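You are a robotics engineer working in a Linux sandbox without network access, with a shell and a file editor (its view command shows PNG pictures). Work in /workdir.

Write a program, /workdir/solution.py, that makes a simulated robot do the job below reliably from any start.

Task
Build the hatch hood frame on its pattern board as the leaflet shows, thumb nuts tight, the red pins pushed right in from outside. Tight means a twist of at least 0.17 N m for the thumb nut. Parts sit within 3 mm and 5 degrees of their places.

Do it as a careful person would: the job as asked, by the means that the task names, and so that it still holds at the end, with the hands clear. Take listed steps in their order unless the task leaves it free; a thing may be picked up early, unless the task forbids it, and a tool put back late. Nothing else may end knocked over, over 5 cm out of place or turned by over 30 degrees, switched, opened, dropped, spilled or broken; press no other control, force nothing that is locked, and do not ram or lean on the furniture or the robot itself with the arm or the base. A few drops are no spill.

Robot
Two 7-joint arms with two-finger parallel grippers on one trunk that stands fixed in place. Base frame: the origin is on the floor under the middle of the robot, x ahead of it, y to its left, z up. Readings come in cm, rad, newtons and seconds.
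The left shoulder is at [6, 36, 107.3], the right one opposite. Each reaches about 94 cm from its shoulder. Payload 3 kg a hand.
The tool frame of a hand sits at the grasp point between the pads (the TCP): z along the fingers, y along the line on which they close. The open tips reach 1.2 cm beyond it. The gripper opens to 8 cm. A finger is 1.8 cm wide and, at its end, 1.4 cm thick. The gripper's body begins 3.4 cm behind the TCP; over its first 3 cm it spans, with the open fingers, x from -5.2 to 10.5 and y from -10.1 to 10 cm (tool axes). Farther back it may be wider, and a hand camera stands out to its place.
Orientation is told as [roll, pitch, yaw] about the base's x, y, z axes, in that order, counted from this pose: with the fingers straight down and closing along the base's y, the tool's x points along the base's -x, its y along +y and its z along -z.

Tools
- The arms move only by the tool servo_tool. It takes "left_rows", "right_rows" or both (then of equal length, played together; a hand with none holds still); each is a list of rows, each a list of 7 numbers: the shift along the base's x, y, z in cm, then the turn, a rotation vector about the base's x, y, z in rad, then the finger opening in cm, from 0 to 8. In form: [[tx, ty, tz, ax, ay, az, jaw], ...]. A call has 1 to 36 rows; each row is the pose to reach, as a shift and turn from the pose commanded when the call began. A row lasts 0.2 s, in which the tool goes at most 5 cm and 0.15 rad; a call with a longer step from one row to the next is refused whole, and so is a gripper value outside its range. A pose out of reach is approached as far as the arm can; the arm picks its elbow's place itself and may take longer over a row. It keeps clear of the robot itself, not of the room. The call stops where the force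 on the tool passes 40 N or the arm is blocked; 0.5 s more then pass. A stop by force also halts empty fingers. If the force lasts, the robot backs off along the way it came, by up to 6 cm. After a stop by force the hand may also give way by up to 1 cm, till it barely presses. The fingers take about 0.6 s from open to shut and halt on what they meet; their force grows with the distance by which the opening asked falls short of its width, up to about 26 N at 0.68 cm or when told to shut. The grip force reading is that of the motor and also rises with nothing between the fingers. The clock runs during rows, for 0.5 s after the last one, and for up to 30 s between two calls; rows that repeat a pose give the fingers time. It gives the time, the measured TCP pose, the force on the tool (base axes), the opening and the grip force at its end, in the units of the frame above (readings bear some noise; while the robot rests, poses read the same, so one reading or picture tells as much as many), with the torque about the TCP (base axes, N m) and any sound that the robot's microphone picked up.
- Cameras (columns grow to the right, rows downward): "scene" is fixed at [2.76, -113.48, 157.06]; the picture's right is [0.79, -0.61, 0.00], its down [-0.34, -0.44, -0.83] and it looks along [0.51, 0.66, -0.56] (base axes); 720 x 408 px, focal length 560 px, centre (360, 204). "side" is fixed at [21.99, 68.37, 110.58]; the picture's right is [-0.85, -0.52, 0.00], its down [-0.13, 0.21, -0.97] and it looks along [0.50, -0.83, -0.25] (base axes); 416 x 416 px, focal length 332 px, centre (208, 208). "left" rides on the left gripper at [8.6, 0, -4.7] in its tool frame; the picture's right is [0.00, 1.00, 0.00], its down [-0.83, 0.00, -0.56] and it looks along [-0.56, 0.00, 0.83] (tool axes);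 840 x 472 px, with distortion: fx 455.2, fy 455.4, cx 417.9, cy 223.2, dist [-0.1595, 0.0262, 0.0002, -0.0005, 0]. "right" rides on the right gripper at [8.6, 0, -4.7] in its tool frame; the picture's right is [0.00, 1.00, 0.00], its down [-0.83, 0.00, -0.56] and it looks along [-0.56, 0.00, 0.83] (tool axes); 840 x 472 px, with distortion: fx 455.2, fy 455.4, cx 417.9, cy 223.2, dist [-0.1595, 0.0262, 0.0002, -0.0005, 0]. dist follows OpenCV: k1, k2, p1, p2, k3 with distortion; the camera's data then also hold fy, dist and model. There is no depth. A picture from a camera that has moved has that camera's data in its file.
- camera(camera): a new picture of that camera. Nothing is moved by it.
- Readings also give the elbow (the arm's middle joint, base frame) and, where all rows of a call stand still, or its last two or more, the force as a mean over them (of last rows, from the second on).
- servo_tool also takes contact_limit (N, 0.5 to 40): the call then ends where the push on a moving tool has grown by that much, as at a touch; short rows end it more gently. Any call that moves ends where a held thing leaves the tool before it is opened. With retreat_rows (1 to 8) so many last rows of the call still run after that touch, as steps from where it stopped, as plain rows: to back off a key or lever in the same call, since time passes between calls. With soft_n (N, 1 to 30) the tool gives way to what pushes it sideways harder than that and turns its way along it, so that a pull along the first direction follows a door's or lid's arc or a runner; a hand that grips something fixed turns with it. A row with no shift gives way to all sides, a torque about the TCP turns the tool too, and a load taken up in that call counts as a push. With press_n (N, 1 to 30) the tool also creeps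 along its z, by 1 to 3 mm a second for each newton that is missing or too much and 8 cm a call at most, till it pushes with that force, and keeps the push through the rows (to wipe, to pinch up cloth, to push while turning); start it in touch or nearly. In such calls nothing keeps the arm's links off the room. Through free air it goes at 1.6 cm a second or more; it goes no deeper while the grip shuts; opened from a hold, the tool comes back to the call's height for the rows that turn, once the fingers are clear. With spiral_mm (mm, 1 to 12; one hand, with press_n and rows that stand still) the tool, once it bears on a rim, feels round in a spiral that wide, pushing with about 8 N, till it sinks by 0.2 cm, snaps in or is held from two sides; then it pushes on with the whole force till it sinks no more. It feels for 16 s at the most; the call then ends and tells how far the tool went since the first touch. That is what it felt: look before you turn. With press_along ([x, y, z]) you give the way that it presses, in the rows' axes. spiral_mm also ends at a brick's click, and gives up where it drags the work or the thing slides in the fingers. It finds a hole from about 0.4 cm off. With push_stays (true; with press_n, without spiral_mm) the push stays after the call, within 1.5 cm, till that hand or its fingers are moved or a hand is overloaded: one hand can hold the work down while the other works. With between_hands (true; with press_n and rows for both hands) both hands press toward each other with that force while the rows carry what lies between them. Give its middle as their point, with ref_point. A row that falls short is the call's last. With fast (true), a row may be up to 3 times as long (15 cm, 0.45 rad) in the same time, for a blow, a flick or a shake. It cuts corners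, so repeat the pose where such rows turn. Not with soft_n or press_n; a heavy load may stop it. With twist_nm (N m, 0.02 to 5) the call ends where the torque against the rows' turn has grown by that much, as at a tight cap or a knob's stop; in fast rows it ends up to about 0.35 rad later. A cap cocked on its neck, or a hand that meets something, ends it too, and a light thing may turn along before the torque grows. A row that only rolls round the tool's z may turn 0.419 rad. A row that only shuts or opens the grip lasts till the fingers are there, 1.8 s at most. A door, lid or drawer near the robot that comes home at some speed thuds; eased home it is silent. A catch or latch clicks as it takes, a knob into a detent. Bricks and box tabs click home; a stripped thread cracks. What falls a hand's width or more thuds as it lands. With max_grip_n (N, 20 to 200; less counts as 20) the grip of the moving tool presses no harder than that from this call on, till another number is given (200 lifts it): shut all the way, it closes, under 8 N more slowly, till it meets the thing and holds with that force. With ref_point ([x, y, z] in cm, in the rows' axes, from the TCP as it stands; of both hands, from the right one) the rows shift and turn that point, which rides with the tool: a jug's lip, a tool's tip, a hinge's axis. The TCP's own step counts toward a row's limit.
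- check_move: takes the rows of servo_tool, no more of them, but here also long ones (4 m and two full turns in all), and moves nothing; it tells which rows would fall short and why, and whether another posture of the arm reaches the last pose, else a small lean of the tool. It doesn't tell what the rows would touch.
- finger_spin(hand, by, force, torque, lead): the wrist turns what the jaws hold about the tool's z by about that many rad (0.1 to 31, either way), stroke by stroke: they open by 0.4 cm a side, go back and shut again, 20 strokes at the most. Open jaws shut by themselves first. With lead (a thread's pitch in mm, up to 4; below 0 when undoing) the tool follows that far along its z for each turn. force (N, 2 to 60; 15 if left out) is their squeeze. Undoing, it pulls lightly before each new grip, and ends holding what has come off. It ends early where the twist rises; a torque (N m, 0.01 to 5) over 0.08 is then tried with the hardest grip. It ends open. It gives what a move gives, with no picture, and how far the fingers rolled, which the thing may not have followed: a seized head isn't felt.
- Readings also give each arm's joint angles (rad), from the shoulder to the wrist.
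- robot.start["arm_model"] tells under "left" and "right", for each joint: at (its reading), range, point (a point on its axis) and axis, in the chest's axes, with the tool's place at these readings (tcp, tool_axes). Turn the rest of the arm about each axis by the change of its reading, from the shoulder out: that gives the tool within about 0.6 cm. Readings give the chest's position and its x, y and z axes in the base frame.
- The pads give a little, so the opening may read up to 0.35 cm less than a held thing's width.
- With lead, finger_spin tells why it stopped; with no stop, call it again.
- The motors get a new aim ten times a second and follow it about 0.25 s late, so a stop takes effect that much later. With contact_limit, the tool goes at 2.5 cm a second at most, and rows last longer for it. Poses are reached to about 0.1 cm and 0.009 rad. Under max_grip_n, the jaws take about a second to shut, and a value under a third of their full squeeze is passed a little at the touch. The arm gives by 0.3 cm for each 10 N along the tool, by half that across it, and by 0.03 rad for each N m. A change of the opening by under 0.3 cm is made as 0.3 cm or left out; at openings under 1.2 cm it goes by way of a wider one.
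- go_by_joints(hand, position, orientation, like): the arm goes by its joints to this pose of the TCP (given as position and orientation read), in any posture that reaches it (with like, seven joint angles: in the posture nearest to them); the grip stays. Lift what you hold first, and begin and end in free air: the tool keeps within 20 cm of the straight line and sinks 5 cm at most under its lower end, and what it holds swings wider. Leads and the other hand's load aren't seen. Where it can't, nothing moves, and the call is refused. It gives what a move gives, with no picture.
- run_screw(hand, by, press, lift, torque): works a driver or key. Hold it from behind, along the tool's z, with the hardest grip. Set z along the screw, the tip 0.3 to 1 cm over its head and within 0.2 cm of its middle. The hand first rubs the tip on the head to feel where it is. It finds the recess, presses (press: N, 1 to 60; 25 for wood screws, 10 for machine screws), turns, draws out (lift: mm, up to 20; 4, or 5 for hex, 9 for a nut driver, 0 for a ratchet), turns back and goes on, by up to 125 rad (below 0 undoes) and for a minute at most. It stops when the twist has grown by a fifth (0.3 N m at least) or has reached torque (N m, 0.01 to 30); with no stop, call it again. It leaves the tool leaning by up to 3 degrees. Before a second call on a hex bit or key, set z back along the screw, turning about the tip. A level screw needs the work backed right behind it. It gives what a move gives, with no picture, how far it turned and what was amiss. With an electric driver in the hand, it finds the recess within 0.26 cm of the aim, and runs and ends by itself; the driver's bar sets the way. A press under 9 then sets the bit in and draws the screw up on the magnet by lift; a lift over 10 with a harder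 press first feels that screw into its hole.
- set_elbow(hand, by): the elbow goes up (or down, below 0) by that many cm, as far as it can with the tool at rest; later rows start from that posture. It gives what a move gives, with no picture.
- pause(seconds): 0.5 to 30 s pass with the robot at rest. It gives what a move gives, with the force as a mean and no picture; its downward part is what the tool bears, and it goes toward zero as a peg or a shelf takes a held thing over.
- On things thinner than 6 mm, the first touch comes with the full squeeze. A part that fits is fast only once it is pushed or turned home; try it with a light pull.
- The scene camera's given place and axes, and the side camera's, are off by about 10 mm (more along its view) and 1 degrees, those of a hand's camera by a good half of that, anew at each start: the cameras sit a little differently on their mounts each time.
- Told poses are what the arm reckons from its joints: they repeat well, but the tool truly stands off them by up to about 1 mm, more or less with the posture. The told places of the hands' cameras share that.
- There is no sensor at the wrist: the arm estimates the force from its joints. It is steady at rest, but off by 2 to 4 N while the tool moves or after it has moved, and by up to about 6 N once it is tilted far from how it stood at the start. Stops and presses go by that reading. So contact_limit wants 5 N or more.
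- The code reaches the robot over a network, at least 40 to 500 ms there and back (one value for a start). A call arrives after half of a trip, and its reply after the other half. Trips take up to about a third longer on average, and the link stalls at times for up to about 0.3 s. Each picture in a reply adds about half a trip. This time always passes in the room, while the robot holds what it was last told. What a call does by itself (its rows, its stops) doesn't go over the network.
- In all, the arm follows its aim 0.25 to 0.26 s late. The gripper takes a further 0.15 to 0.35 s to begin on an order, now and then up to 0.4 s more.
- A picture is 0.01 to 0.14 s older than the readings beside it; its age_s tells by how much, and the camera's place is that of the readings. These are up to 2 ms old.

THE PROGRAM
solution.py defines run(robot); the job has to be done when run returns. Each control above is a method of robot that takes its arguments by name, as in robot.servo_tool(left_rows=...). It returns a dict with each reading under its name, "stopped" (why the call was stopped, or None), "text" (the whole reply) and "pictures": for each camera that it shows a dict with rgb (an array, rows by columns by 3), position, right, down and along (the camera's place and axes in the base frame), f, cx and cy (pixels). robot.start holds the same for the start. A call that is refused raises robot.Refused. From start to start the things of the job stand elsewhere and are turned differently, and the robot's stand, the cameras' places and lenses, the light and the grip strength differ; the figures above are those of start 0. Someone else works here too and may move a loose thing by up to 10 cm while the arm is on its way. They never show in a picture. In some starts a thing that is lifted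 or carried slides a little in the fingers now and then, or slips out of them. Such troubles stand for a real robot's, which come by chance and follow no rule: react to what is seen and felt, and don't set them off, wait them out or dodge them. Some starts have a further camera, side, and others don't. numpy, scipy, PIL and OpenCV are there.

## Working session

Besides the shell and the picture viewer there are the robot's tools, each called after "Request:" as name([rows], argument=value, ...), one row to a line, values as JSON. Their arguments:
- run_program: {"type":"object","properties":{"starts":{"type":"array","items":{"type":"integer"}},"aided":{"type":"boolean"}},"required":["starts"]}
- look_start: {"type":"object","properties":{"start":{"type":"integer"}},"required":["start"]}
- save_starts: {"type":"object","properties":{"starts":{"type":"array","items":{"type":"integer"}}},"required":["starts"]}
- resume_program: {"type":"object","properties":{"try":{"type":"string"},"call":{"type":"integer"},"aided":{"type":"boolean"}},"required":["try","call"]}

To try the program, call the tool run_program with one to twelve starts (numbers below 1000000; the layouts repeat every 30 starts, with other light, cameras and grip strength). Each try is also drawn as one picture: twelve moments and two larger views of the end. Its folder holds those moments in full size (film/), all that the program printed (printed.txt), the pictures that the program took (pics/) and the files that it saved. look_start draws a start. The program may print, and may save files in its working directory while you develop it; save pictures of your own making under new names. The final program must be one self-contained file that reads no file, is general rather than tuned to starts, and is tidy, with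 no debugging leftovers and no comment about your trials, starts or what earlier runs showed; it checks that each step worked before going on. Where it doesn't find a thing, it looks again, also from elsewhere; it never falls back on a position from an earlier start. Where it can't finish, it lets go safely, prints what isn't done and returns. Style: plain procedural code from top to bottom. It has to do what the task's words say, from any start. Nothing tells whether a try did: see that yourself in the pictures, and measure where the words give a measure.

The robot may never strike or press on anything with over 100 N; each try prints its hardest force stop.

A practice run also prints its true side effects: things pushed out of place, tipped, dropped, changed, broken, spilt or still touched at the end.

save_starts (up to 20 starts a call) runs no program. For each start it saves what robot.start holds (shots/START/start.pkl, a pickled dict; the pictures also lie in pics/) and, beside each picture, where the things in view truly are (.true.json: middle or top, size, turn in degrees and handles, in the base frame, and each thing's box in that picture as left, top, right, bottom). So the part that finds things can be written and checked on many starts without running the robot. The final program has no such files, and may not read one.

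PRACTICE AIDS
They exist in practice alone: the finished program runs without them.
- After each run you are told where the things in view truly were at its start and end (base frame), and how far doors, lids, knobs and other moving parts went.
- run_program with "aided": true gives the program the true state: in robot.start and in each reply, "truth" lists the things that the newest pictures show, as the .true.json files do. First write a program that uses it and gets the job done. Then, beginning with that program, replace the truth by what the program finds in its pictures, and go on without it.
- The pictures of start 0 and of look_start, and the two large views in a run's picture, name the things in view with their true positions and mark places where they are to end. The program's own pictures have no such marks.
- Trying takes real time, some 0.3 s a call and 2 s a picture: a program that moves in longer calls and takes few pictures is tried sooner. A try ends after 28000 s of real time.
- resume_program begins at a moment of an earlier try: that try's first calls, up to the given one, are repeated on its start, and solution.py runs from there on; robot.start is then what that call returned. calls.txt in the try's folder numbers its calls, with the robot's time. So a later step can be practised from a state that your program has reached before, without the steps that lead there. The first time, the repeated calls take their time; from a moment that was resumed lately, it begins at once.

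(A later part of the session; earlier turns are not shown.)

```bash
cd /workdir; cat src/8_handling*
```

```text
# ---------------------------------------------------------------- taking and fitting parts

def anchor(view, about, left_out=None):
    """Corrects the place of a view's camera by where it sees the board and what is built on it, and notes by how much."""
    expected, built = rigid(rig["bias"][view["hand"]]), [thing for thing in things if thing["built"] and thing is not left_out]
    body = join(*[placed(thing["pose"], SHAPES[thing["kind"]]) for thing in built])
    body["edges"] = body["edges"][norm(body["edges"][:, :3] - about, axis=1) < 19]
    blockers = grown(solids_near(rigid(about), *built), 0.4)
    seen, quality, count = fit_pose(body, [view], expected, [0.1, 0.1, 0.1, 0.004, 0.004, 0.004], blockers, rigid(about))
    note("anchor", view["hand"], quality, count, transform(seen, about) - about, turn_between(np.eye(4), seen))
    seen = seen if quality > 0.25 else expected
    view.update(eye=inv(seen) @ view["eye"], drift=transform(seen, about) - about)
    return view


def measure(part, views, axes, spread, wide_spread):
    """Refines the pose of a part, if the views show it there. A pose farther off has to fit clearly better."""
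    kind, blockers = part["kind"], solids_near(part["pose"], part)
    near, far = (fit_pose(SHAPES[kind], views, part["pose"], s, blockers, axes) for s in (spread, wide_spread))
    pose, quality, count = far if far[1] > near[1] + (0.06 if far[2] > 0.5 * near[2] else 0.3) and far[2] > 30 else near
    note("measure", kind, quality, count, p6(inv(part["pose"]) @ pose), "near %.2f far %.2f" % (near[1], far[1]), "colour %.2f" % colour_share(kind, views, pose, blockers))
    if quality < LEAST_QUALITY[kind] or count < 20:
        return False
    part["pose"] = pose
    return True


def sees_resting(part, hand, grip):
    """Measures a loose part from the hand that is about to take it, or has just let it go."""
    kind, pose = part["kind"], part["pose"]
    spread = resting_spread(kind) if tilt_of(pose) < 0.01 else np.array([0.2, 0.2, 0.1, *[0.1 / RADII[kind]] * 3])
    seen = measure(part, [look(hand)], level_axes(pose, (pose @ grip["pose"])[:3, 3]), spread, spread * (4, 4, 1, 1, 1, 4))
    part["pose"] = rested(kind, part["pose"])
    return seen


def misfit(part, pose):
    """The shift and turn that take a part to the pose, without the turn about its own axis that a round part is free to have."""
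    shift, free = pose[:3, 3] - part["pose"][:3, 3], {"nut": 2, "pin": 0}.get(part["kind"])
    return shift, turn_between(part["pose"], pose) if free is None else cross(part["pose"][:3, free], pose[:3, free])


def sits_at(part, pose, slack=1.0):
    shift, turn = misfit(part, pose)
    return np.abs(shift).max() < 0.25 * slack and norm(turn) < 0.07 * slack


def holding(hand, grip):
    width = float(reading(hand, "finger_gap"))
    return width > 0.3 if grip["use"] in ("drag", "pluck") else -0.45 < width - grip["width"] < 0.3


def let_go(hand, grip):
    """Opens the fingers and draws them back."""
    part, rig["held"][hand] = rig["held"][hand], None
    if part:
        part["pose"] = tool(hand) @ part["in_hand"]
    set_fingers(hand, grip["opening"])
    move(hand, backed_off(tool(hand)), step=1.5)


def feel_toward(hand, target, force, step=0.5):
    """Moves until the hand meets something that pushes back, and eases off. Returns how far it stayed short of the target."""
    start, length, reached = tool(hand), max(distance(tool(hand), target), 0.01), 0.0
    while True:
        stopped = move(hand, target, step=step, contact_limit=force)
        before, reached = reached, (read_pose(hand) - start)[:3, 3] @ unit((target - start)[:3, 3])
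        there = between_poses(start, target, reached / length)
        rig["pose"][hand] = there if stopped else target
        note("feel", bool(stopped), length - reached, reading(hand, "wrist_force"))
        if not stopped or reached < before + 0.1:
            break
    if not stopped and length - reached > 0.2:
        move(hand, there)
    return length - reached


def take(part, hand, grip):
    """Grips a part where it is seen to be, and lifts it unless it is to be dragged."""
    kind, expected = part["kind"], part["pose"] @ grip["pose"]
    rig["opening"][hand] = grip["opening"]
    travel(hand, backed_off(expected))
    if not sees_resting(part, hand, grip):
        raise Trouble(f"the {kind} is not where it was")
    target = part["pose"] @ grip["pose"]
    if distance(target, expected) > 0.5 and strain(hand, target, grip["opening"], obstacles(hand), part["way"]) == np.inf:
        raise Trouble(f"the {kind} has moved")
    move(hand, backed_off(target, 3.5))
    if feel_toward(hand, target, 12, 1.0) > 0.3:
        move(hand, backed_off(target))
        raise Trouble(f"something is in the way to the {kind}")
    set_fingers(hand, 0.0, max_grip_n=200)
    note("shut", reading(hand, "finger_gap"), reading(hand, "grasp_force"), reading(hand, "wrist_force"))
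    if not holding(hand, grip):
        let_go(hand, grip)
        raise Trouble(f"the fingers missed the {kind}")
    way, rig["held"][hand] = part["way"], part
    part.update(in_hand=inv(grip["pose"]), grip=grip, taken_from=part["pose"], way=LIFTS.get(kind, 2.3) * Z)
    if grip["use"] != "drag" and (move(hand, shifted(target, way), step=1.0) or not holding(hand, grip)):
        raise Trouble(f"the {kind} did not come up")


def put_down(part, hand, grip, pose):
    """Drags or carries the held part to a resting place. If it has turned in the fingers, being set down may turn it back."""
    kind, target = part["kind"], pose @ inv(part["in_hand"])
    if grip["use"] == "drag":
        feel_toward(hand, target, 15)
    else:
        if not reachable(hand, target) or room(hand, target, grip["opening"], clouds(part)) < -0.1:
            target = pose @ grip["pose"]
        sag = max(0.0, lowest(solids_of(kind, pose)) - lowest(solids_of(kind, target @ part["in_hand"])))
        travel(hand, shifted(target, part["way"] + sag * Z))
        tips = lowest(robot_solids(hand, target, grip["opening"])[:6]) - lowest(solids_of(kind, pose))
        feel_toward(hand, shifted(target, -np.clip(tips - 0.1, 0, 0.2) * Z), 8)
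    let_go(hand, grip)


def empty(hand):
    """Puts back what a hand still holds after a mishap, or failing that lowers it till it touches and lets go."""
    part = rig["held"][hand]
    if part and holding(hand, part["grip"]) and part["grip"]["use"] != "drag":
        try:
            park(OTHER[hand])
            put_down(part, hand, part["grip"], part["taken_from"])
        except Trouble as trouble:
            print(f"The {part['kind']} can't be put back: {trouble}.")
    if rig["held"][hand]:
        if reading(hand, "finger_gap") > 0.3:
            height = lowest(solids_of(part["kind"], tool(hand) @ part["in_hand"])) - bench["top"]
            feel_toward(hand, shifted(tool(hand), -height * Z), 8, 1.0)
        let_go(hand, part["grip"])


def sees_held(part, hand, grip, afresh):
    """Finds where the held part is against the assembly, by the hand's own camera, by that of the other hand, or by both."""
    kind, viewer = part["kind"], OTHER[hand] if grip["use"] == "watched" else hand
    catch_up(hand)
    part["pose"], views = tool(hand) @ part["in_hand"], []
    for _ in range(2 if afresh and viewer != hand else 0):
        spots = transform(part["pose"], MATING_SPOTS[kind])
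        views += filter(None, [observe(viewer, spots, (16, 22, 28, 34, 40), views, -0.3, part)])
    views = views or [look(viewer)]
    if kind == "mount" and viewer != hand:
        views.append(look(hand))
    views = [anchor(view, part["pose"][:3, 3]) for view in views]
    size = 0.2 if afresh else 0.07
    spread = [size] * 3 + ([size / 12] * 3 if kind == "bow" else [0.02, 0.04, 0.02])
    wide_spread = [0.5, size, 0.5, spread[3], 0.12, spread[5]]
    seen = holding(hand, grip) and measure(part, views, inv(part["in_hand"]), spread, wide_spread)
    part["in_hand"] = inv(tool(hand)) @ part["pose"]
    return seen


def measure_held(part, hand, grip, afresh):
    if not sees_held(part, hand, grip, afresh) and not sees_held(part, hand, grip, True):
        raise Trouble(f"the {part['kind']} has slipped")


def align(part, hand, grip, target, way):
    """Corrects and looks until the held part is at the target. Each correction ends along the way in, which takes up the arm's play."""
    extent = {"pad": STUD_X, "batten": 11, "bow": STUD_Y}.get(part["kind"], 3)
    for attempt in range(6):
        shift, turn = misfit(part, target)
        note("align", shift, turn)
        if norm(cross(shift, unit(way))) + extent * abs(turn @ unit(way)) < 0.05 + 0.01 * attempt and norm(turn) < 0.02 and norm(shift) < 0.15:
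            return
        gain = 1.0 if attempt < 2 or norm(shift) > 0.2 else 0.6
        aim = shifted(turned(tool(hand), gain * turn, part["pose"][:3, 3]), gain * shift)
        if not reachable(hand, shifted(aim, -way), -0.4) or room(hand, shifted(aim, -way), grip["width"], clouds(part)) < -0.35:
            raise Trouble(f"the {part['kind']} can't be fitted as it is held")
        crowded = room(hand, shifted(aim, -way), grip["width"], obstacles(hand, part)) < -1.5
        if crowded:
            park(OTHER[hand])
        move(hand, shifted(aim, 0.4 * unit(way)), aim, step=0.6)
        measure_held(part, hand, grip, crowded)


def lean_in(hand, bow, out):
    """Starts a bow in its forks with one foot first, and sweeps that foot outward till it leans on the wall of its fork.

    From there the other foot finds its fork even if the two stand a little too near together.
    """
    start, feet = tool(hand), bow["pose"][:3, 3]
    path = [(0.035, -0.25, 0.0), (0.0, 0.45, 0.92), (0.0, 0.05, 1.35)]
    for tilt, aside, down in path:
        if move(hand, shifted(turned(start, tilt * cross(Z, out), feet), aside * out - down * Z), step=0.08, contact_limit=10):
            break
        note("leaned", reading(hand, "position"), reading(hand, "wrist_force"), reading(hand, "ft_torque"))


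def push_home(part, hand, goal, attempt):
    """Pushes the held part in, and feels round for the hole in later attempts. Returns how far it stayed short."""
    kind, inward = part["kind"], -unit(goal["way"])
    start, (shift, turn) = tool(hand), misfit(part, goal["pose"])
    bottom = shifted(turned(start, turn / 2, part["pose"][:3, 3]), shift + 0.15 * inward)
    if kind == "bow" and attempt:
        lean_in(hand, part, (-1) ** attempt * goal["pose"][:3, 1])
    left = feel_toward(hand, bottom, 10, 0.4) - 0.15
    if 0.3 < left < (1.4 if kind == "bow" else 9 * attempt):
        play(hand, [tool(hand)] * 3, press_n=10, spiral_mm=3, press_along=inward.tolist())
        rig["pose"][hand] = read_pose(hand)
        left = (shift - (tool(hand) - start)[:3, 3]) @ inward
        note("spiral", left)
    if kind == "pin" and left < 1.5:
        left = feel_toward(hand, shifted(tool(hand), (left + 1.0) * inward), 30, 0.2) - 1.0
    note("pushed", left)
    return left


def fit_in(part, hand, grip, goal):
    """Takes the held part to its goal, puts it in and lets go."""
    kind, way = part["kind"], goal["way"]
    hover = shifted(goal["pose"], way)
    if "aside" in goal:
        travel(hand, within_reach(hand, shifted(hover, goal["aside"]) @ inv(part["in_hand"])))
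        measure_held(part, hand, grip, True)
    travel(hand, within_reach(hand, shifted(hover, 1.5 * Z) @ inv(part["in_hand"])))
    measure_held(part, hand, grip, True)
    for attempt in range(4):
        align(part, hand, grip, hover, way)
        start = tool(hand)
        left = push_home(part, hand, goal, attempt)
        if not holding(hand, grip):
            raise Trouble(f"the {kind} has slipped")
        if left < 0.3 and (not sees_held(part, hand, grip, False) or sits_at(part, goal["pose"], 2 if kind in ("nut", "pin") else 1.2)):
            note("seated", *misfit(part, goal["pose"]))
            let_go(hand, grip)
            return
        note("not seated", left, *misfit(part, goal["pose"]))
        move(hand, shifted(tool(hand), (start - tool(hand))[:3, 3] @ unit(way) * unit(way)), step=0.6)
        measure_held(part, hand, grip, True)
    raise Trouble(f"the {kind} did not go in")


# ---------------------------------------------------------------- thumb nuts

TIGHT, NUT_OPENING = 0.17, 3.1


def strokes(nut):
    """The longest clockwise sweep round the nut that a hand can make, leaning no more than it has to. Returns the hand and its poses."""
    points = clouds(nut)
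    options = []
    for hand, pitch in itertools.product(HANDS, (0, 0.25, -0.25, 0.35, -0.35, 0.45, -0.45)):
        sweep = []
        for yaw in np.arange(2 * pi, -2 * pi, -0.13):
            pose = rigid(nut["pose"][:3, 3]) @ grip((0, 0, 2.35), 0, "fit", yaw, pitch, tips=False)["pose"]
            if reachable(hand, pose, 0.3) and abs(posture(hand, pose)[1][2, 1]) < 0.45 and room(hand, pose, NUT_OPENING, points) > 0.05:
                sweep = sweep[-23 if pitch else -36:] + [pose]
                options.append((len(sweep) * (1 if pitch else 2) - 8 * abs(pitch) - 0.05 * posture(hand, pose)[2], hand, sweep))
            else:
                sweep = []
    _, hand, sweep = max(options, key=lambda option: option[0], default=(0, None, []))
    if len(sweep) < 6:
        raise Trouble("there is no room to turn the nut")
    return hand, sweep


def swing(hand, poses):
    """Turns the hand round a nut through the poses, and faster where it only has to roll."""
    upright = poses[0][2, 2] < -0.999
    if play(hand, poses[::3] + poses[-1:] * 2, fast=True) if upright else play(hand, poses):
        set_fingers(hand, NUT_OPENING)
        move(hand, backed_off(tool(hand)))
        raise Trouble("the hand was stopped while it turned the nut")


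def stroke(hand, poses, probing):
    """Grips the nut, turns it and lets go. Returns the gaps and twists that were read near the end, or all along if probing."""
    gaps, twists = [set_fingers(hand, 0.0, max_grip_n=30)], []
    for phase in np.split(np.array(poses), np.arange(2 if probing else len(poses) - 4, len(poses), 2)):
        swing(hand, list(phase))
        gaps.append(float(reading(hand, "finger_gap")))
        twists.append(float(reading(hand, "ft_torque")[2]))
    note("stroke", gaps, twists, reading(hand, "wrist_force"), reading(hand, "grasp_force"))
    set_fingers(hand, NUT_OPENING)
    return gaps, twists


def tighten(nut):
    """Turns a nut till the grip slips over its lobes, which takes about twice the twist asked for. Returns the hand.

    The twist is checked against what the arm felt while the nut ran free.
    """
    hand, sweep = strokes(nut)
    note("strokes", hand, len(sweep), *yaw_and_lean(hand, sweep[0]), *yaw_and_lean(hand, sweep[-1]))
    middle, slips, free, hardest = len(sweep) // 2, 0, [0.0], -np.inf
    park(OTHER[hand])
    rig["opening"][hand] = NUT_OPENING
    travel(hand, backed_off(sweep[middle]))
    drift = anchor(look(hand), nut["pose"][:3, 3])["drift"]
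    sweep = [shifted(pose, drift) for pose in sweep]
    if feel_toward(hand, sweep[middle], 12, 1.0) > 0.3:
        move(hand, backed_off(sweep[middle]))
        raise Trouble("the fingers did not get round the nut")
    poses, probing = sweep[:middle + 1], False
    for _ in range(int(60 / (0.13 * len(sweep))) + 10):
        swing(hand, poses[::-1])
        poses = sweep[:12] if probing else sweep
        gaps, twists = stroke(hand, poses, probing)
        slips += any(later > earlier + 0.05 for earlier, later in itertools.combinations(gaps, 2))
        probing = slips > 0 or np.ptp(gaps) > 0.08
        if slips:
            hardest = max(hardest, *twists)
        elif not probing:
            free += twists
        if slips >= 2 and hardest - np.median(free) >= TIGHT:
            move(hand, backed_off(tool(hand)))
            return hand
    move(hand, backed_off(tool(hand)))
    raise Trouble("the nut did not come tight")
```

```bash
cd /workdir; cat src/9_job*; cat devkit.py; cat exp/full.py exp/go.py exp/rec.py exp/chaos.py exp/common.py
```

```text
# ---------------------------------------------------------------- the job

PLACES = [(1, 1), (1, -1), (-1, 1), (-1, -1)]
STEPS = ([("pad", 0, -1), ("pad", 0, 1)] + [(kind, *place) for kind in ("mount", "nut") for place in PLACES]
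         + [("bow", 1, 0), ("bow", -1, 0)] + [("pin", *place) for place in PLACES] + [("batten", 0, sy) for sy in (1, 0, -1)])


def built(kind, near):
    """The built part of this kind that is nearest to a place on the board."""
    return min((thing for thing in things if thing["kind"] == kind and thing["built"]),
               key=lambda thing: norm(thing["pose"][:3, 3] - transform(bench["board"], near)))


def fork_of(pose):
    return transform(pose, (FORK_OFFSET, 0, PLATE_THICKNESS))


def mount_pose(sx, sy, leeway):
    """A mount's pose that shares the misfit between the stud and the pad's peg.

    As far as the leeway allows, its fork is a bow's width from the one opposite.
    """
    stud = (sx * STUD_X, sy * STUD_Y, PAD_THICKNESS)
    on_stud = bench["board"] @ flat(*stud, (sx < 0) * pi)
    peg = min(transform(inv(on_stud) @ built("pad", stud)["pose"], [(s * 8.3, 0, PAD_THICKNESS) for s in SIGNS]) - 2.5 * X, key=norm)
    forks = [fork_of(inv(on_stud) @ thing["pose"]) for thing in things if thing["kind"] == "mount" and thing["built"]]
    fork = np.clip(sum(y - FORK_SPACING * np.sign(y) for x, y, _ in forks if x > 0 and abs(y) > STUD_Y), -leeway, leeway)
    share = 2.5 / FORK_OFFSET
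    hole = (peg[1] - share * fork) / (2 - share)
    return on_stud @ flat(peg[0] / 2, hole, 0, (fork - hole) / FORK_OFFSET)


def goals_for(kind, sx, sy):
    """The poses in which a part may fill its place, by the parts that it sits on, and the way out from there."""
    board, stud = bench["board"], (sx * STUD_X, sy * STUD_Y, PAD_THICKNESS)
    if kind == "pad":
        return [{"pose": board @ flat(0, sy * STUD_Y, 0, yaw), "way": 3.5 * Z, "aside": (0, -4.5 * sy, 1.5)} for yaw in (0, pi)]
    if kind == "mount":
        return [{"pose": mount_pose(sx, sy, 0.06), "way": 2.3 * Z}]
    if kind == "nut":
        return [{"pose": board @ rigid(stud) @ rigid(1.3 * Z), "way": 1.0 * Z}]
    if kind == "bow":
        left, right = (fork_of(built("mount", (sx * STUD_X, s * STUD_Y, 0))["pose"]) for s in SIGNS)
        return [{"pose": frame((left + right) / 2, Z, s * (left - right)), "way": 3.3 * Z} for s in SIGNS]
    if kind == "pin":
        side = sx * sy
        pose = built("mount", stud)["pose"] @ flat(FORK_OFFSET, side * FORK_HALF_WIDTH, PIN_HEIGHT, -side * pi / 2)
        return [{"pose": pose @ rigid(turn=roll * X), "way": -2.9 * pose[:3, 0]} for roll in np.arange(-7, 8) / 10]
    pegs = []
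    for s in SIGNS:
        bow = built("bow", (s * 11, 0, 0))["pose"]
        x, y, _ = transform(bow, (0, sy * PEG_SPACING * np.sign(bow[:3, 1] @ board[:3, 1]), BOW_HEIGHT + 1))
        pegs.append(np.array([x, y, board[2, 3] + PAD_THICKNESS + PLATE_THICKNESS + BOW_HEIGHT + 1]))
    return [{"pose": frame(np.mean(pegs, 0), Z, s * cross(Z, pegs[0] - pegs[1])), "way": 2 * Z} for s in SIGNS]


def best_move(moves):
    """The cheapest move for which there is a way, or None."""
    return next((option[1:] for option in sorted(moves, key=lambda option: option[0])[:25] if has_way(*option[1:])), None)


def choose(parts, goals):
    """The next move: straight to a goal, else to a resting place, else to right a fallen part. The hand's own camera comes first."""
    for uses, relay in itertools.product((["fit"], ["fit", "watched"]), (False, True)):
        if choice := best_move([option for part in parts for option in plan(part, goals, uses, resting_places(part) if relay else ())]):
            return choice
    fallen = [part for part in parts if tilt_of(part["pose"]) > 0.01]
    return (best_move([option for part in fallen for option in plan_righting(part, righting_grips)])
            or best_move([option for part in fallen if part["kind"] == "bow" for option in plan_propping(part)]))


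def next_move(loose, handled, goals):
    """A part that has been handled is kept to, as it may lie in the way. With no move left, failed ones are tried again, or room is made."""
    choice = choose([part for part in loose if part is handled], goals) or choose(loose, goals)
    if not choice and failures:
        failures.clear()
        return next_move(loose, handled, goals)
    return (choice or best_move([option for part in loose for option in plan_clearing(part)])
            or best_move([option for part in loose for option in plan_righting(part, plucking_grips)]))


def check_built(part, viewer, pose):
    """Measures a part that has been let go, and counts it as built if it sits at the pose."""
    kind, about, views = part["kind"], pose[:3, 3], [look(viewer)]
    if kind == "bow":
        park(OTHER[viewer])
        spots = transform(pose, [(0, s * 9, z) for s in SIGNS for z in (3, 16)])
        views += filter(None, [observe(viewer, spots, (25, 31, 37), views, 0.3, part)])
    if kind in ("nut", "pin"):
        part["pose"] = pose
    spread = np.array([0.1, 0.1, 0.05, 0.03 if kind == "pin" else 0.005, 0.005, 0.02])
    seen = measure(part, [anchor(view, about) for view in views], np.eye(4), spread, spread * (4, 4, 10, 6, 6, 3))
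    note("built", kind, seen, *misfit(part, pose))
    show_truth(kind)
    if not seen or not sits_at(part, pose):
        raise Trouble(f"the {kind} does not sit right")
    if kind in ("pad", "mount"):
        offset = inv(pose) @ part["pose"]
        part["pose"] = pose @ flat(*offset[:2, 3], 0, yaw_of(offset))
    elif kind != "bow":
        part["pose"] = pose
    part["built"] = True


def true_up(sx, sy):
    """Sets a mount right by its fork before it is clamped, unless the fork stands well enough for the bow. The second of a pair has to match the first."""
    mount, tolerance = built("mount", (sx * STUD_X, sy * STUD_Y, 0)), 0.13 if sy > 0 else 0.06
    pose = mount_pose(sx, sy, 0.0 if sy > 0 else 0.2)
    pairs = [(hand, k) for hand in HANDS for k, grip in enumerate(GRIPS["mount"]) if grip["use"] in ("fit", "watched")]
    costs = usable_grips("mount", {"pose": pose, "way": 0.5 * Z}, pairs, clouds(mount))
    if not costs:
        raise Trouble("there is no room to take hold of the fork")
    hand, k = min(costs, key=costs.get)
    grip, correction = GRIPS["mount"][k], np.zeros(3)
    park(OTHER[hand])
    rig["opening"][hand] = grip["opening"]
    travel(hand, backed_off(pose @ grip["pose"]))
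    for attempt in range(6):
        view = anchor(look(hand), pose[:3, 3], mount)
        if not measure(mount, [view], rigid(FORK_OFFSET * X), [0.05, 0.08, 0, 0, 0, 0.02], [0.1, 0.3, 0, 0, 0, 0.06]):
            raise Trouble("the mount was not seen")
        error = (fork_of(pose) - fork_of(mount["pose"])) @ pose[:3, 1]
        note("fork", sx, sy, hand, error, p6(inv(pose) @ mount["pose"]))
        if abs(error) < tolerance:
            return
        correction += 0.7 * error * pose[:3, 1] if attempt else view["drift"]
        if feel_toward(hand, shifted(pose @ grip["pose"], correction), 12, 1.0) < 0.3:
            set_fingers(hand, 0.0, max_grip_n=200)
        let_go(hand, grip)
    raise Trouble("the fork does not stay where it is set")


def finish(part, viewer, goal):
    """Tightens a part that has been put in if it is a nut, and checks it."""
    pose = goal["pose"]
    if part["kind"] == "nut":
        pose = part["pose"] = shifted(pose, -0.8 * Z)
        viewer = tighten(part)
    check_built(part, viewer, pose)


def carry_out(part, hand, grip, goal):
    """Takes a part to its goal, or to a stop on the way there."""
    part["hints"] = [part["pose"], goal["pose"]]
    park(OTHER[hand])
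    take(part, hand, grip)
    if "final" in goal:
        fit_in(part, hand, grip, goal)
        finish(part, OTHER[hand] if part["kind"] == "bow" else hand, goal)
    else:
        put_down(part, hand, grip, goal["pose"])
        if grip["use"] in ("right", "pluck") or not sees_resting(part, hand, grip):
            find_again(part)


def recover(part, goal, may_stay):
    """After a mishap, frees the hands and finds the part. If it is at its final place after all, it is finished there."""
    for hand in HANDS:
        empty(hand)
    viewer = find_again(part)
    (shift, turn), way = misfit(part, goal["pose"]), unit(goal["way"])
    if "final" in goal and norm(cross(shift, way)) < 0.45 and norm(turn) < 0.2 and -2.2 < shift @ way < 1.2:
        if part["kind"] == "nut" or may_stay and abs(shift @ way) < 0.35:
            finish(part, viewer, goal)
        elif part["kind"] == "pin":
            part.update(pose=shifted(goal["pose"], -(shift @ way) * way), way=goal["way"])


def tolerate(action, *arguments):
    """Does something without which the rest can still go on."""
    try:
        action(*arguments)
    except Trouble as trouble:
        print(f"Going on, although {trouble}.")
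        note("TROUBLE tolerated", trouble)


def build(kind, sx, sy):
    """Fills one place of the frame."""
    loose = [thing for thing in things if thing["kind"] == kind and not thing["built"]]
    goals, part, mishaps = [{**goal, "final": True} for goal in goals_for(kind, sx, sy)], None, 0
    failures.clear()
    for _ in range(20):
        try:
            if mishaps:
                recover(part, target, mishaps == 1)
                mishaps = 0
            elif choice := next_move(loose, part, goals):
                part, hand, grip, target = choice
                poses = [place["pose"] @ grip["pose"] for place in (part, target)]
                if kind == "nut" and "final" in target:
                    tolerate(true_up, sx, sy)
                note("=====plan", kind, sx, sy, hand, grip["use"], p6(grip["pose"]), "from", p6(part["pose"]), "to", p6(target["pose"]), "final" in target)
                carry_out(part, hand, grip, target)
            else:
                break
        except Trouble as trouble:
            print(f"Trying again, as {trouble}.")
            note("TROUBLE", trouble)
            show_truth(kind)
            save_state("t%d" % rig["readings"]["time_s"])
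            if not mishaps:
                failures.append((hand, min(poses, key=lambda pose: distance(pose, tool(hand)))))
            mishaps += 1
        if part["built"]:
            return
        if mishaps > 3:
            break
    raise Trouble(f"no way was found to fit a {kind}")


def withdraw():
    """Sets down what is held and takes the hands clear."""
    for action, hand in itertools.product((empty, park), HANDS):
        tolerate(action, hand)


def run(robot):
    rig.update(robot=robot, readings=dict(robot.start), view={}, opening=dict.fromkeys(HANDS, 8.0),
               held=dict.fromkeys(HANDS), camera_error=dict.fromkeys(HANDS, np.eye(4)),
               bias=dict.fromkeys(HANDS, np.zeros(3)), camera_offsets={hand: [] for hand in HANDS})
    rig["pose"] = {hand: read_pose(hand) for hand in HANDS}
    things.clear()
    done = 0
    try:
        survey()
        save_state("s0")
        for step in STEPS:
            build(*step)
            done += 1
            save_state("s%d" % done)
        print("The frame is built.")
    except Exception as error:
        note("CRASH", __import__("traceback").format_exc())
        save_state("crash")
        left = [kind for kind, _, _ in STEPS[done:]]
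        print(f"Stopped, as {error}. Not fitted:", ", ".join(f"{left.count(kind)} x {kind}" for kind in dict.fromkeys(left)))
    if things:
        withdraw()

# ======== development harness ========
import pickle as _pickle, time as _time, base64 as _b64, copy as _copy
np.set_printoptions(suppress=True,linewidth=200,precision=3)
def p6(T): return np.r_[T[:3,3],Rotation.from_matrix(T[:3,:3]).as_euler('xyz')]
_DEV={'pics':0,'fits':[],'base':0}
class Recorder:
    def __init__(s,robot): s._r=robot; s.start=robot.start; s.Refused=robot.Refused; s.log=[('start',{},s._slim(robot.start))]
    def _slim(s,r):
        r=dict(r); r['pictures']={k:{**v,'rgb':None} for k,v in r.get('pictures',{}).items()}; return r
    def __getattr__(s,name):
        f=getattr(s._r,name)
        def g(**kw):
            try: r=f(**kw)
            except s.Refused as e:
                s.log.append((name,kw,str(e))); raise
            if name=='camera': _DEV['pics']+=1
            s.log.append((name,kw,s._slim(r)))
            if r.get('stopped') or 'sound' in r.get('text','').lower() or 'hear' in r.get('text','').lower(): note('!!',name,(r.get('stopped') or '')[:110],[l[:120] for l in r.get('text','').split('\n') if 'sound' in l.lower() or 'hear' in l.lower()])
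            return r
        return g
    def save(s):
        _pickle.dump(s.log,open('log.pkl','wb'))
def note(*a):
    with open('notes.txt','a') as f:
        print('%4d %6.0f p%d'%(_DEV['base']+len(rig['robot'].log)-1,rig['readings']['time_s'],_DEV['pics']),*[round(x,3) if isinstance(x,float) else x for x in a],file=f)
def save_state(name):
    keep={k:v for k,v in rig.items() if k not in('robot','view')}
    keep['readings']={k:v for k,v in keep['readings'].items() if k not in('pictures','truth','text')}
    rig['robot'].save(); _pickle.dump((keep,things,bench,_DEV['base']+len(rig['robot'].log)-1),open(name+'.pkl','wb')); note('STATE',name)
def load_state(robot):
    keep,th,be,n=_pickle.loads(_b64.b64decode(_STATE)); rig.update(keep,robot=robot,view={}); things[:]=th; bench.update(be); _DEV['base']=n
    rig.setdefault('bias',dict.fromkeys(HANDS,np.zeros(3)))
    if 'covered' not in bench:
        P=np.vstack([transform(t['pose'],CLOUDS[t['kind']]) for t in things])[:,:2]; bench['covered']=(P.min(0),P.max(0))
    for t in things:
        t.setdefault('hints',[])
        if t['kind']=='nut': t['way']=LIFTS['nut']*Z
        t.setdefault('way',(3.3 if t['kind'] in('pad','bow') else 2.3)*Z)
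        if not t['built'] and t['kind'] in GRIPS: t['pose']=rested(t['kind'],t['pose'])
    for h in HANDS: look(h)
def show_truth(kind):
    note('truth',*['%s/%s'%(t['centre'],t.get('yaw')) for t in rig['readings'].get('truth') or [] if t['name'].endswith(kind)])
_make_view=make_view
def make_view(p):
    v=_make_view(p); v['pic']=_DEV['pics']; return v
_fit_pose=fit_pose
def _keep(x):
    with open('fits.pkl','ab') as f: _pickle.dump(x,f)
def fit_pose(body,views,guess,spread,blockers=(),pivot=np.eye(4)):
    r=_fit_pose(body,views,guess,spread,blockers,pivot)
    if len(views)<=3:
        kind=[k for k in SHAPES if SHAPES[k] is body]
        _keep(dict(kind=kind[0] if kind else 'assembly',body=None if kind else {'edges':body['edges'].astype(np.float32),'solids':body['solids']},views=[{**v,'image':None} for v in views],guess=guess,spread=spread,blockers=list(blockers),pivot=pivot,result=r,call=_DEV['base']+len(rig['robot'].log)-1))
    return r
def dev_begin(robot):
    rig.update(robot=robot,readings=dict(robot.start),opening={h:8.0 for h in HANDS},held={h:None for h in HANDS},
               camera_error={h:np.eye(4) for h in HANDS},camera_offsets={h:[] for h in HANDS},view={},bias={h:np.zeros(3) for h in HANDS})
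    rig['pose']={h:read_pose(h) for h in HANDS}
    for h in HANDS:
        if h in robot.start.get('pictures',{}): view_from(h,robot.start['pictures'][h])
def run(robot):
    rec=Recorder(robot)
    try: dev_run(rec)
    except Exception as e:
        import traceback; note('CRASH',traceback.format_exc()); print('CRASH',repr(e)[:150]); save_state('crash')
    finally:
        import resource; rec.save(); note('cpu',{k:v for k,v in __import__('os').environ.items() if 'THREADS' in k},cv2.getNumThreads(),_time.process_time(),'MB',resource.getrusage(resource.RUSAGE_SELF).ru_maxrss//1024)
def dev_run(robot):
    real_run(robot)
def dev_run(robot):
    load_state(robot)
    n=sum(t['built'] for t in things)-1
    for k in range(n,len(STEPS)):
        build(*STEPS[k]); save_state('s%d'%(k+1))
    withdraw()
def dev_run(robot):
    load_state(robot)
    k=sum(t['built'] for t in things)-1
    part=[h for h in rig['held'].values() if h] or [t for t in things if t['kind']==STEPS[k][0] and t['hints'] and not t['built']]
    recover(part[0],{'pose':part[0]['pose'],'way':2*Z},False)
    build(*STEPS[k]); save_state('s%d'%(k+1))
    withdraw()
# practice only: drops the held part once per step, early in its carry
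_play=play; _follow=follow_route; _CH={'armed':False,'due':False,'rng':None}
def follow_route(hand,goal):
    held=rig['held'][hand]
    _CH['armed']=bool(held) and _CH['due'] and held['grip']['use']!='right' and distance(tool(hand),goal)>6
    try: _follow(hand,goal)
    finally: _CH['armed']=False
def play(hand,poses,**options):
    if not _CH['armed']: return _play(hand,poses,**options)
    _CH['armed']=False; _CH['due']-=1; held=rig['held'][hand]
    k=int(min(len(poses)-1,_CH['rng'].integers(3,11))); start=tool(hand); w=float(reading(hand,'finger_gap'))
    if held['kind']=='bow':
        far=[i for i,p in enumerate(poses) if norm((p-start)[:2,3])>_CH['rng'].uniform(7,14)]; k=far[0] if far else k
        p=poses[k]; a=(p@held['in_hand'])[:3,1]; s=_CH['rng'].choice([-1,1])
        poses=poses[:k]+[turned(p,s*a*t,p[:3,3]) for t in (0.05,0.1,0.15,0.15,0.15,0.15,0.15)]; k=len(poses)-1
        if k>30: _play(hand,poses[:k-30]); poses=poses[k-30:]; k=30; start=tool(hand)
    rows=[[*(p[:3,3]-start[:3,3]),*turn_between(start,p),0.0 if i<k-3 else min(8,w+0.5)] for i,p in enumerate(poses[:k+1])]
    command('servo_tool',**{hand+'_rows':np.round(rows,4).tolist()}); rig['pose'][hand]=read_pose(hand)
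    command('pause',seconds=1); set_fingers(hand,0.0); note('CHAOS drop',rig['held'][hand]['kind'],k,reading(hand,'position'))
    return True
_build=build
def build(kind,sx,sy):
    _CH['rng']=_CH['rng'] or np.random.default_rng(int(abs(bench['board'][0,3])*1000)%1000)
    _CH['due']=int(CHAOS.get(kind,0)+_CH['rng'].random())
    _build(kind,sx,sy)
def dev_begin(robot):
    rig.update(robot=robot,readings=dict(robot.start),opening={h:8.0 for h in HANDS},held={h:None for h in HANDS},
               camera_error={h:np.eye(4) for h in HANDS},camera_offsets={h:[] for h in HANDS},view={})
    rig['pose']={h:read_pose(h) for h in HANDS}
    for h in HANDS:
        if h in robot.start.get('pictures',{}): view_from(h,robot.start['pictures'][h])
    bench['top']=74.0
```

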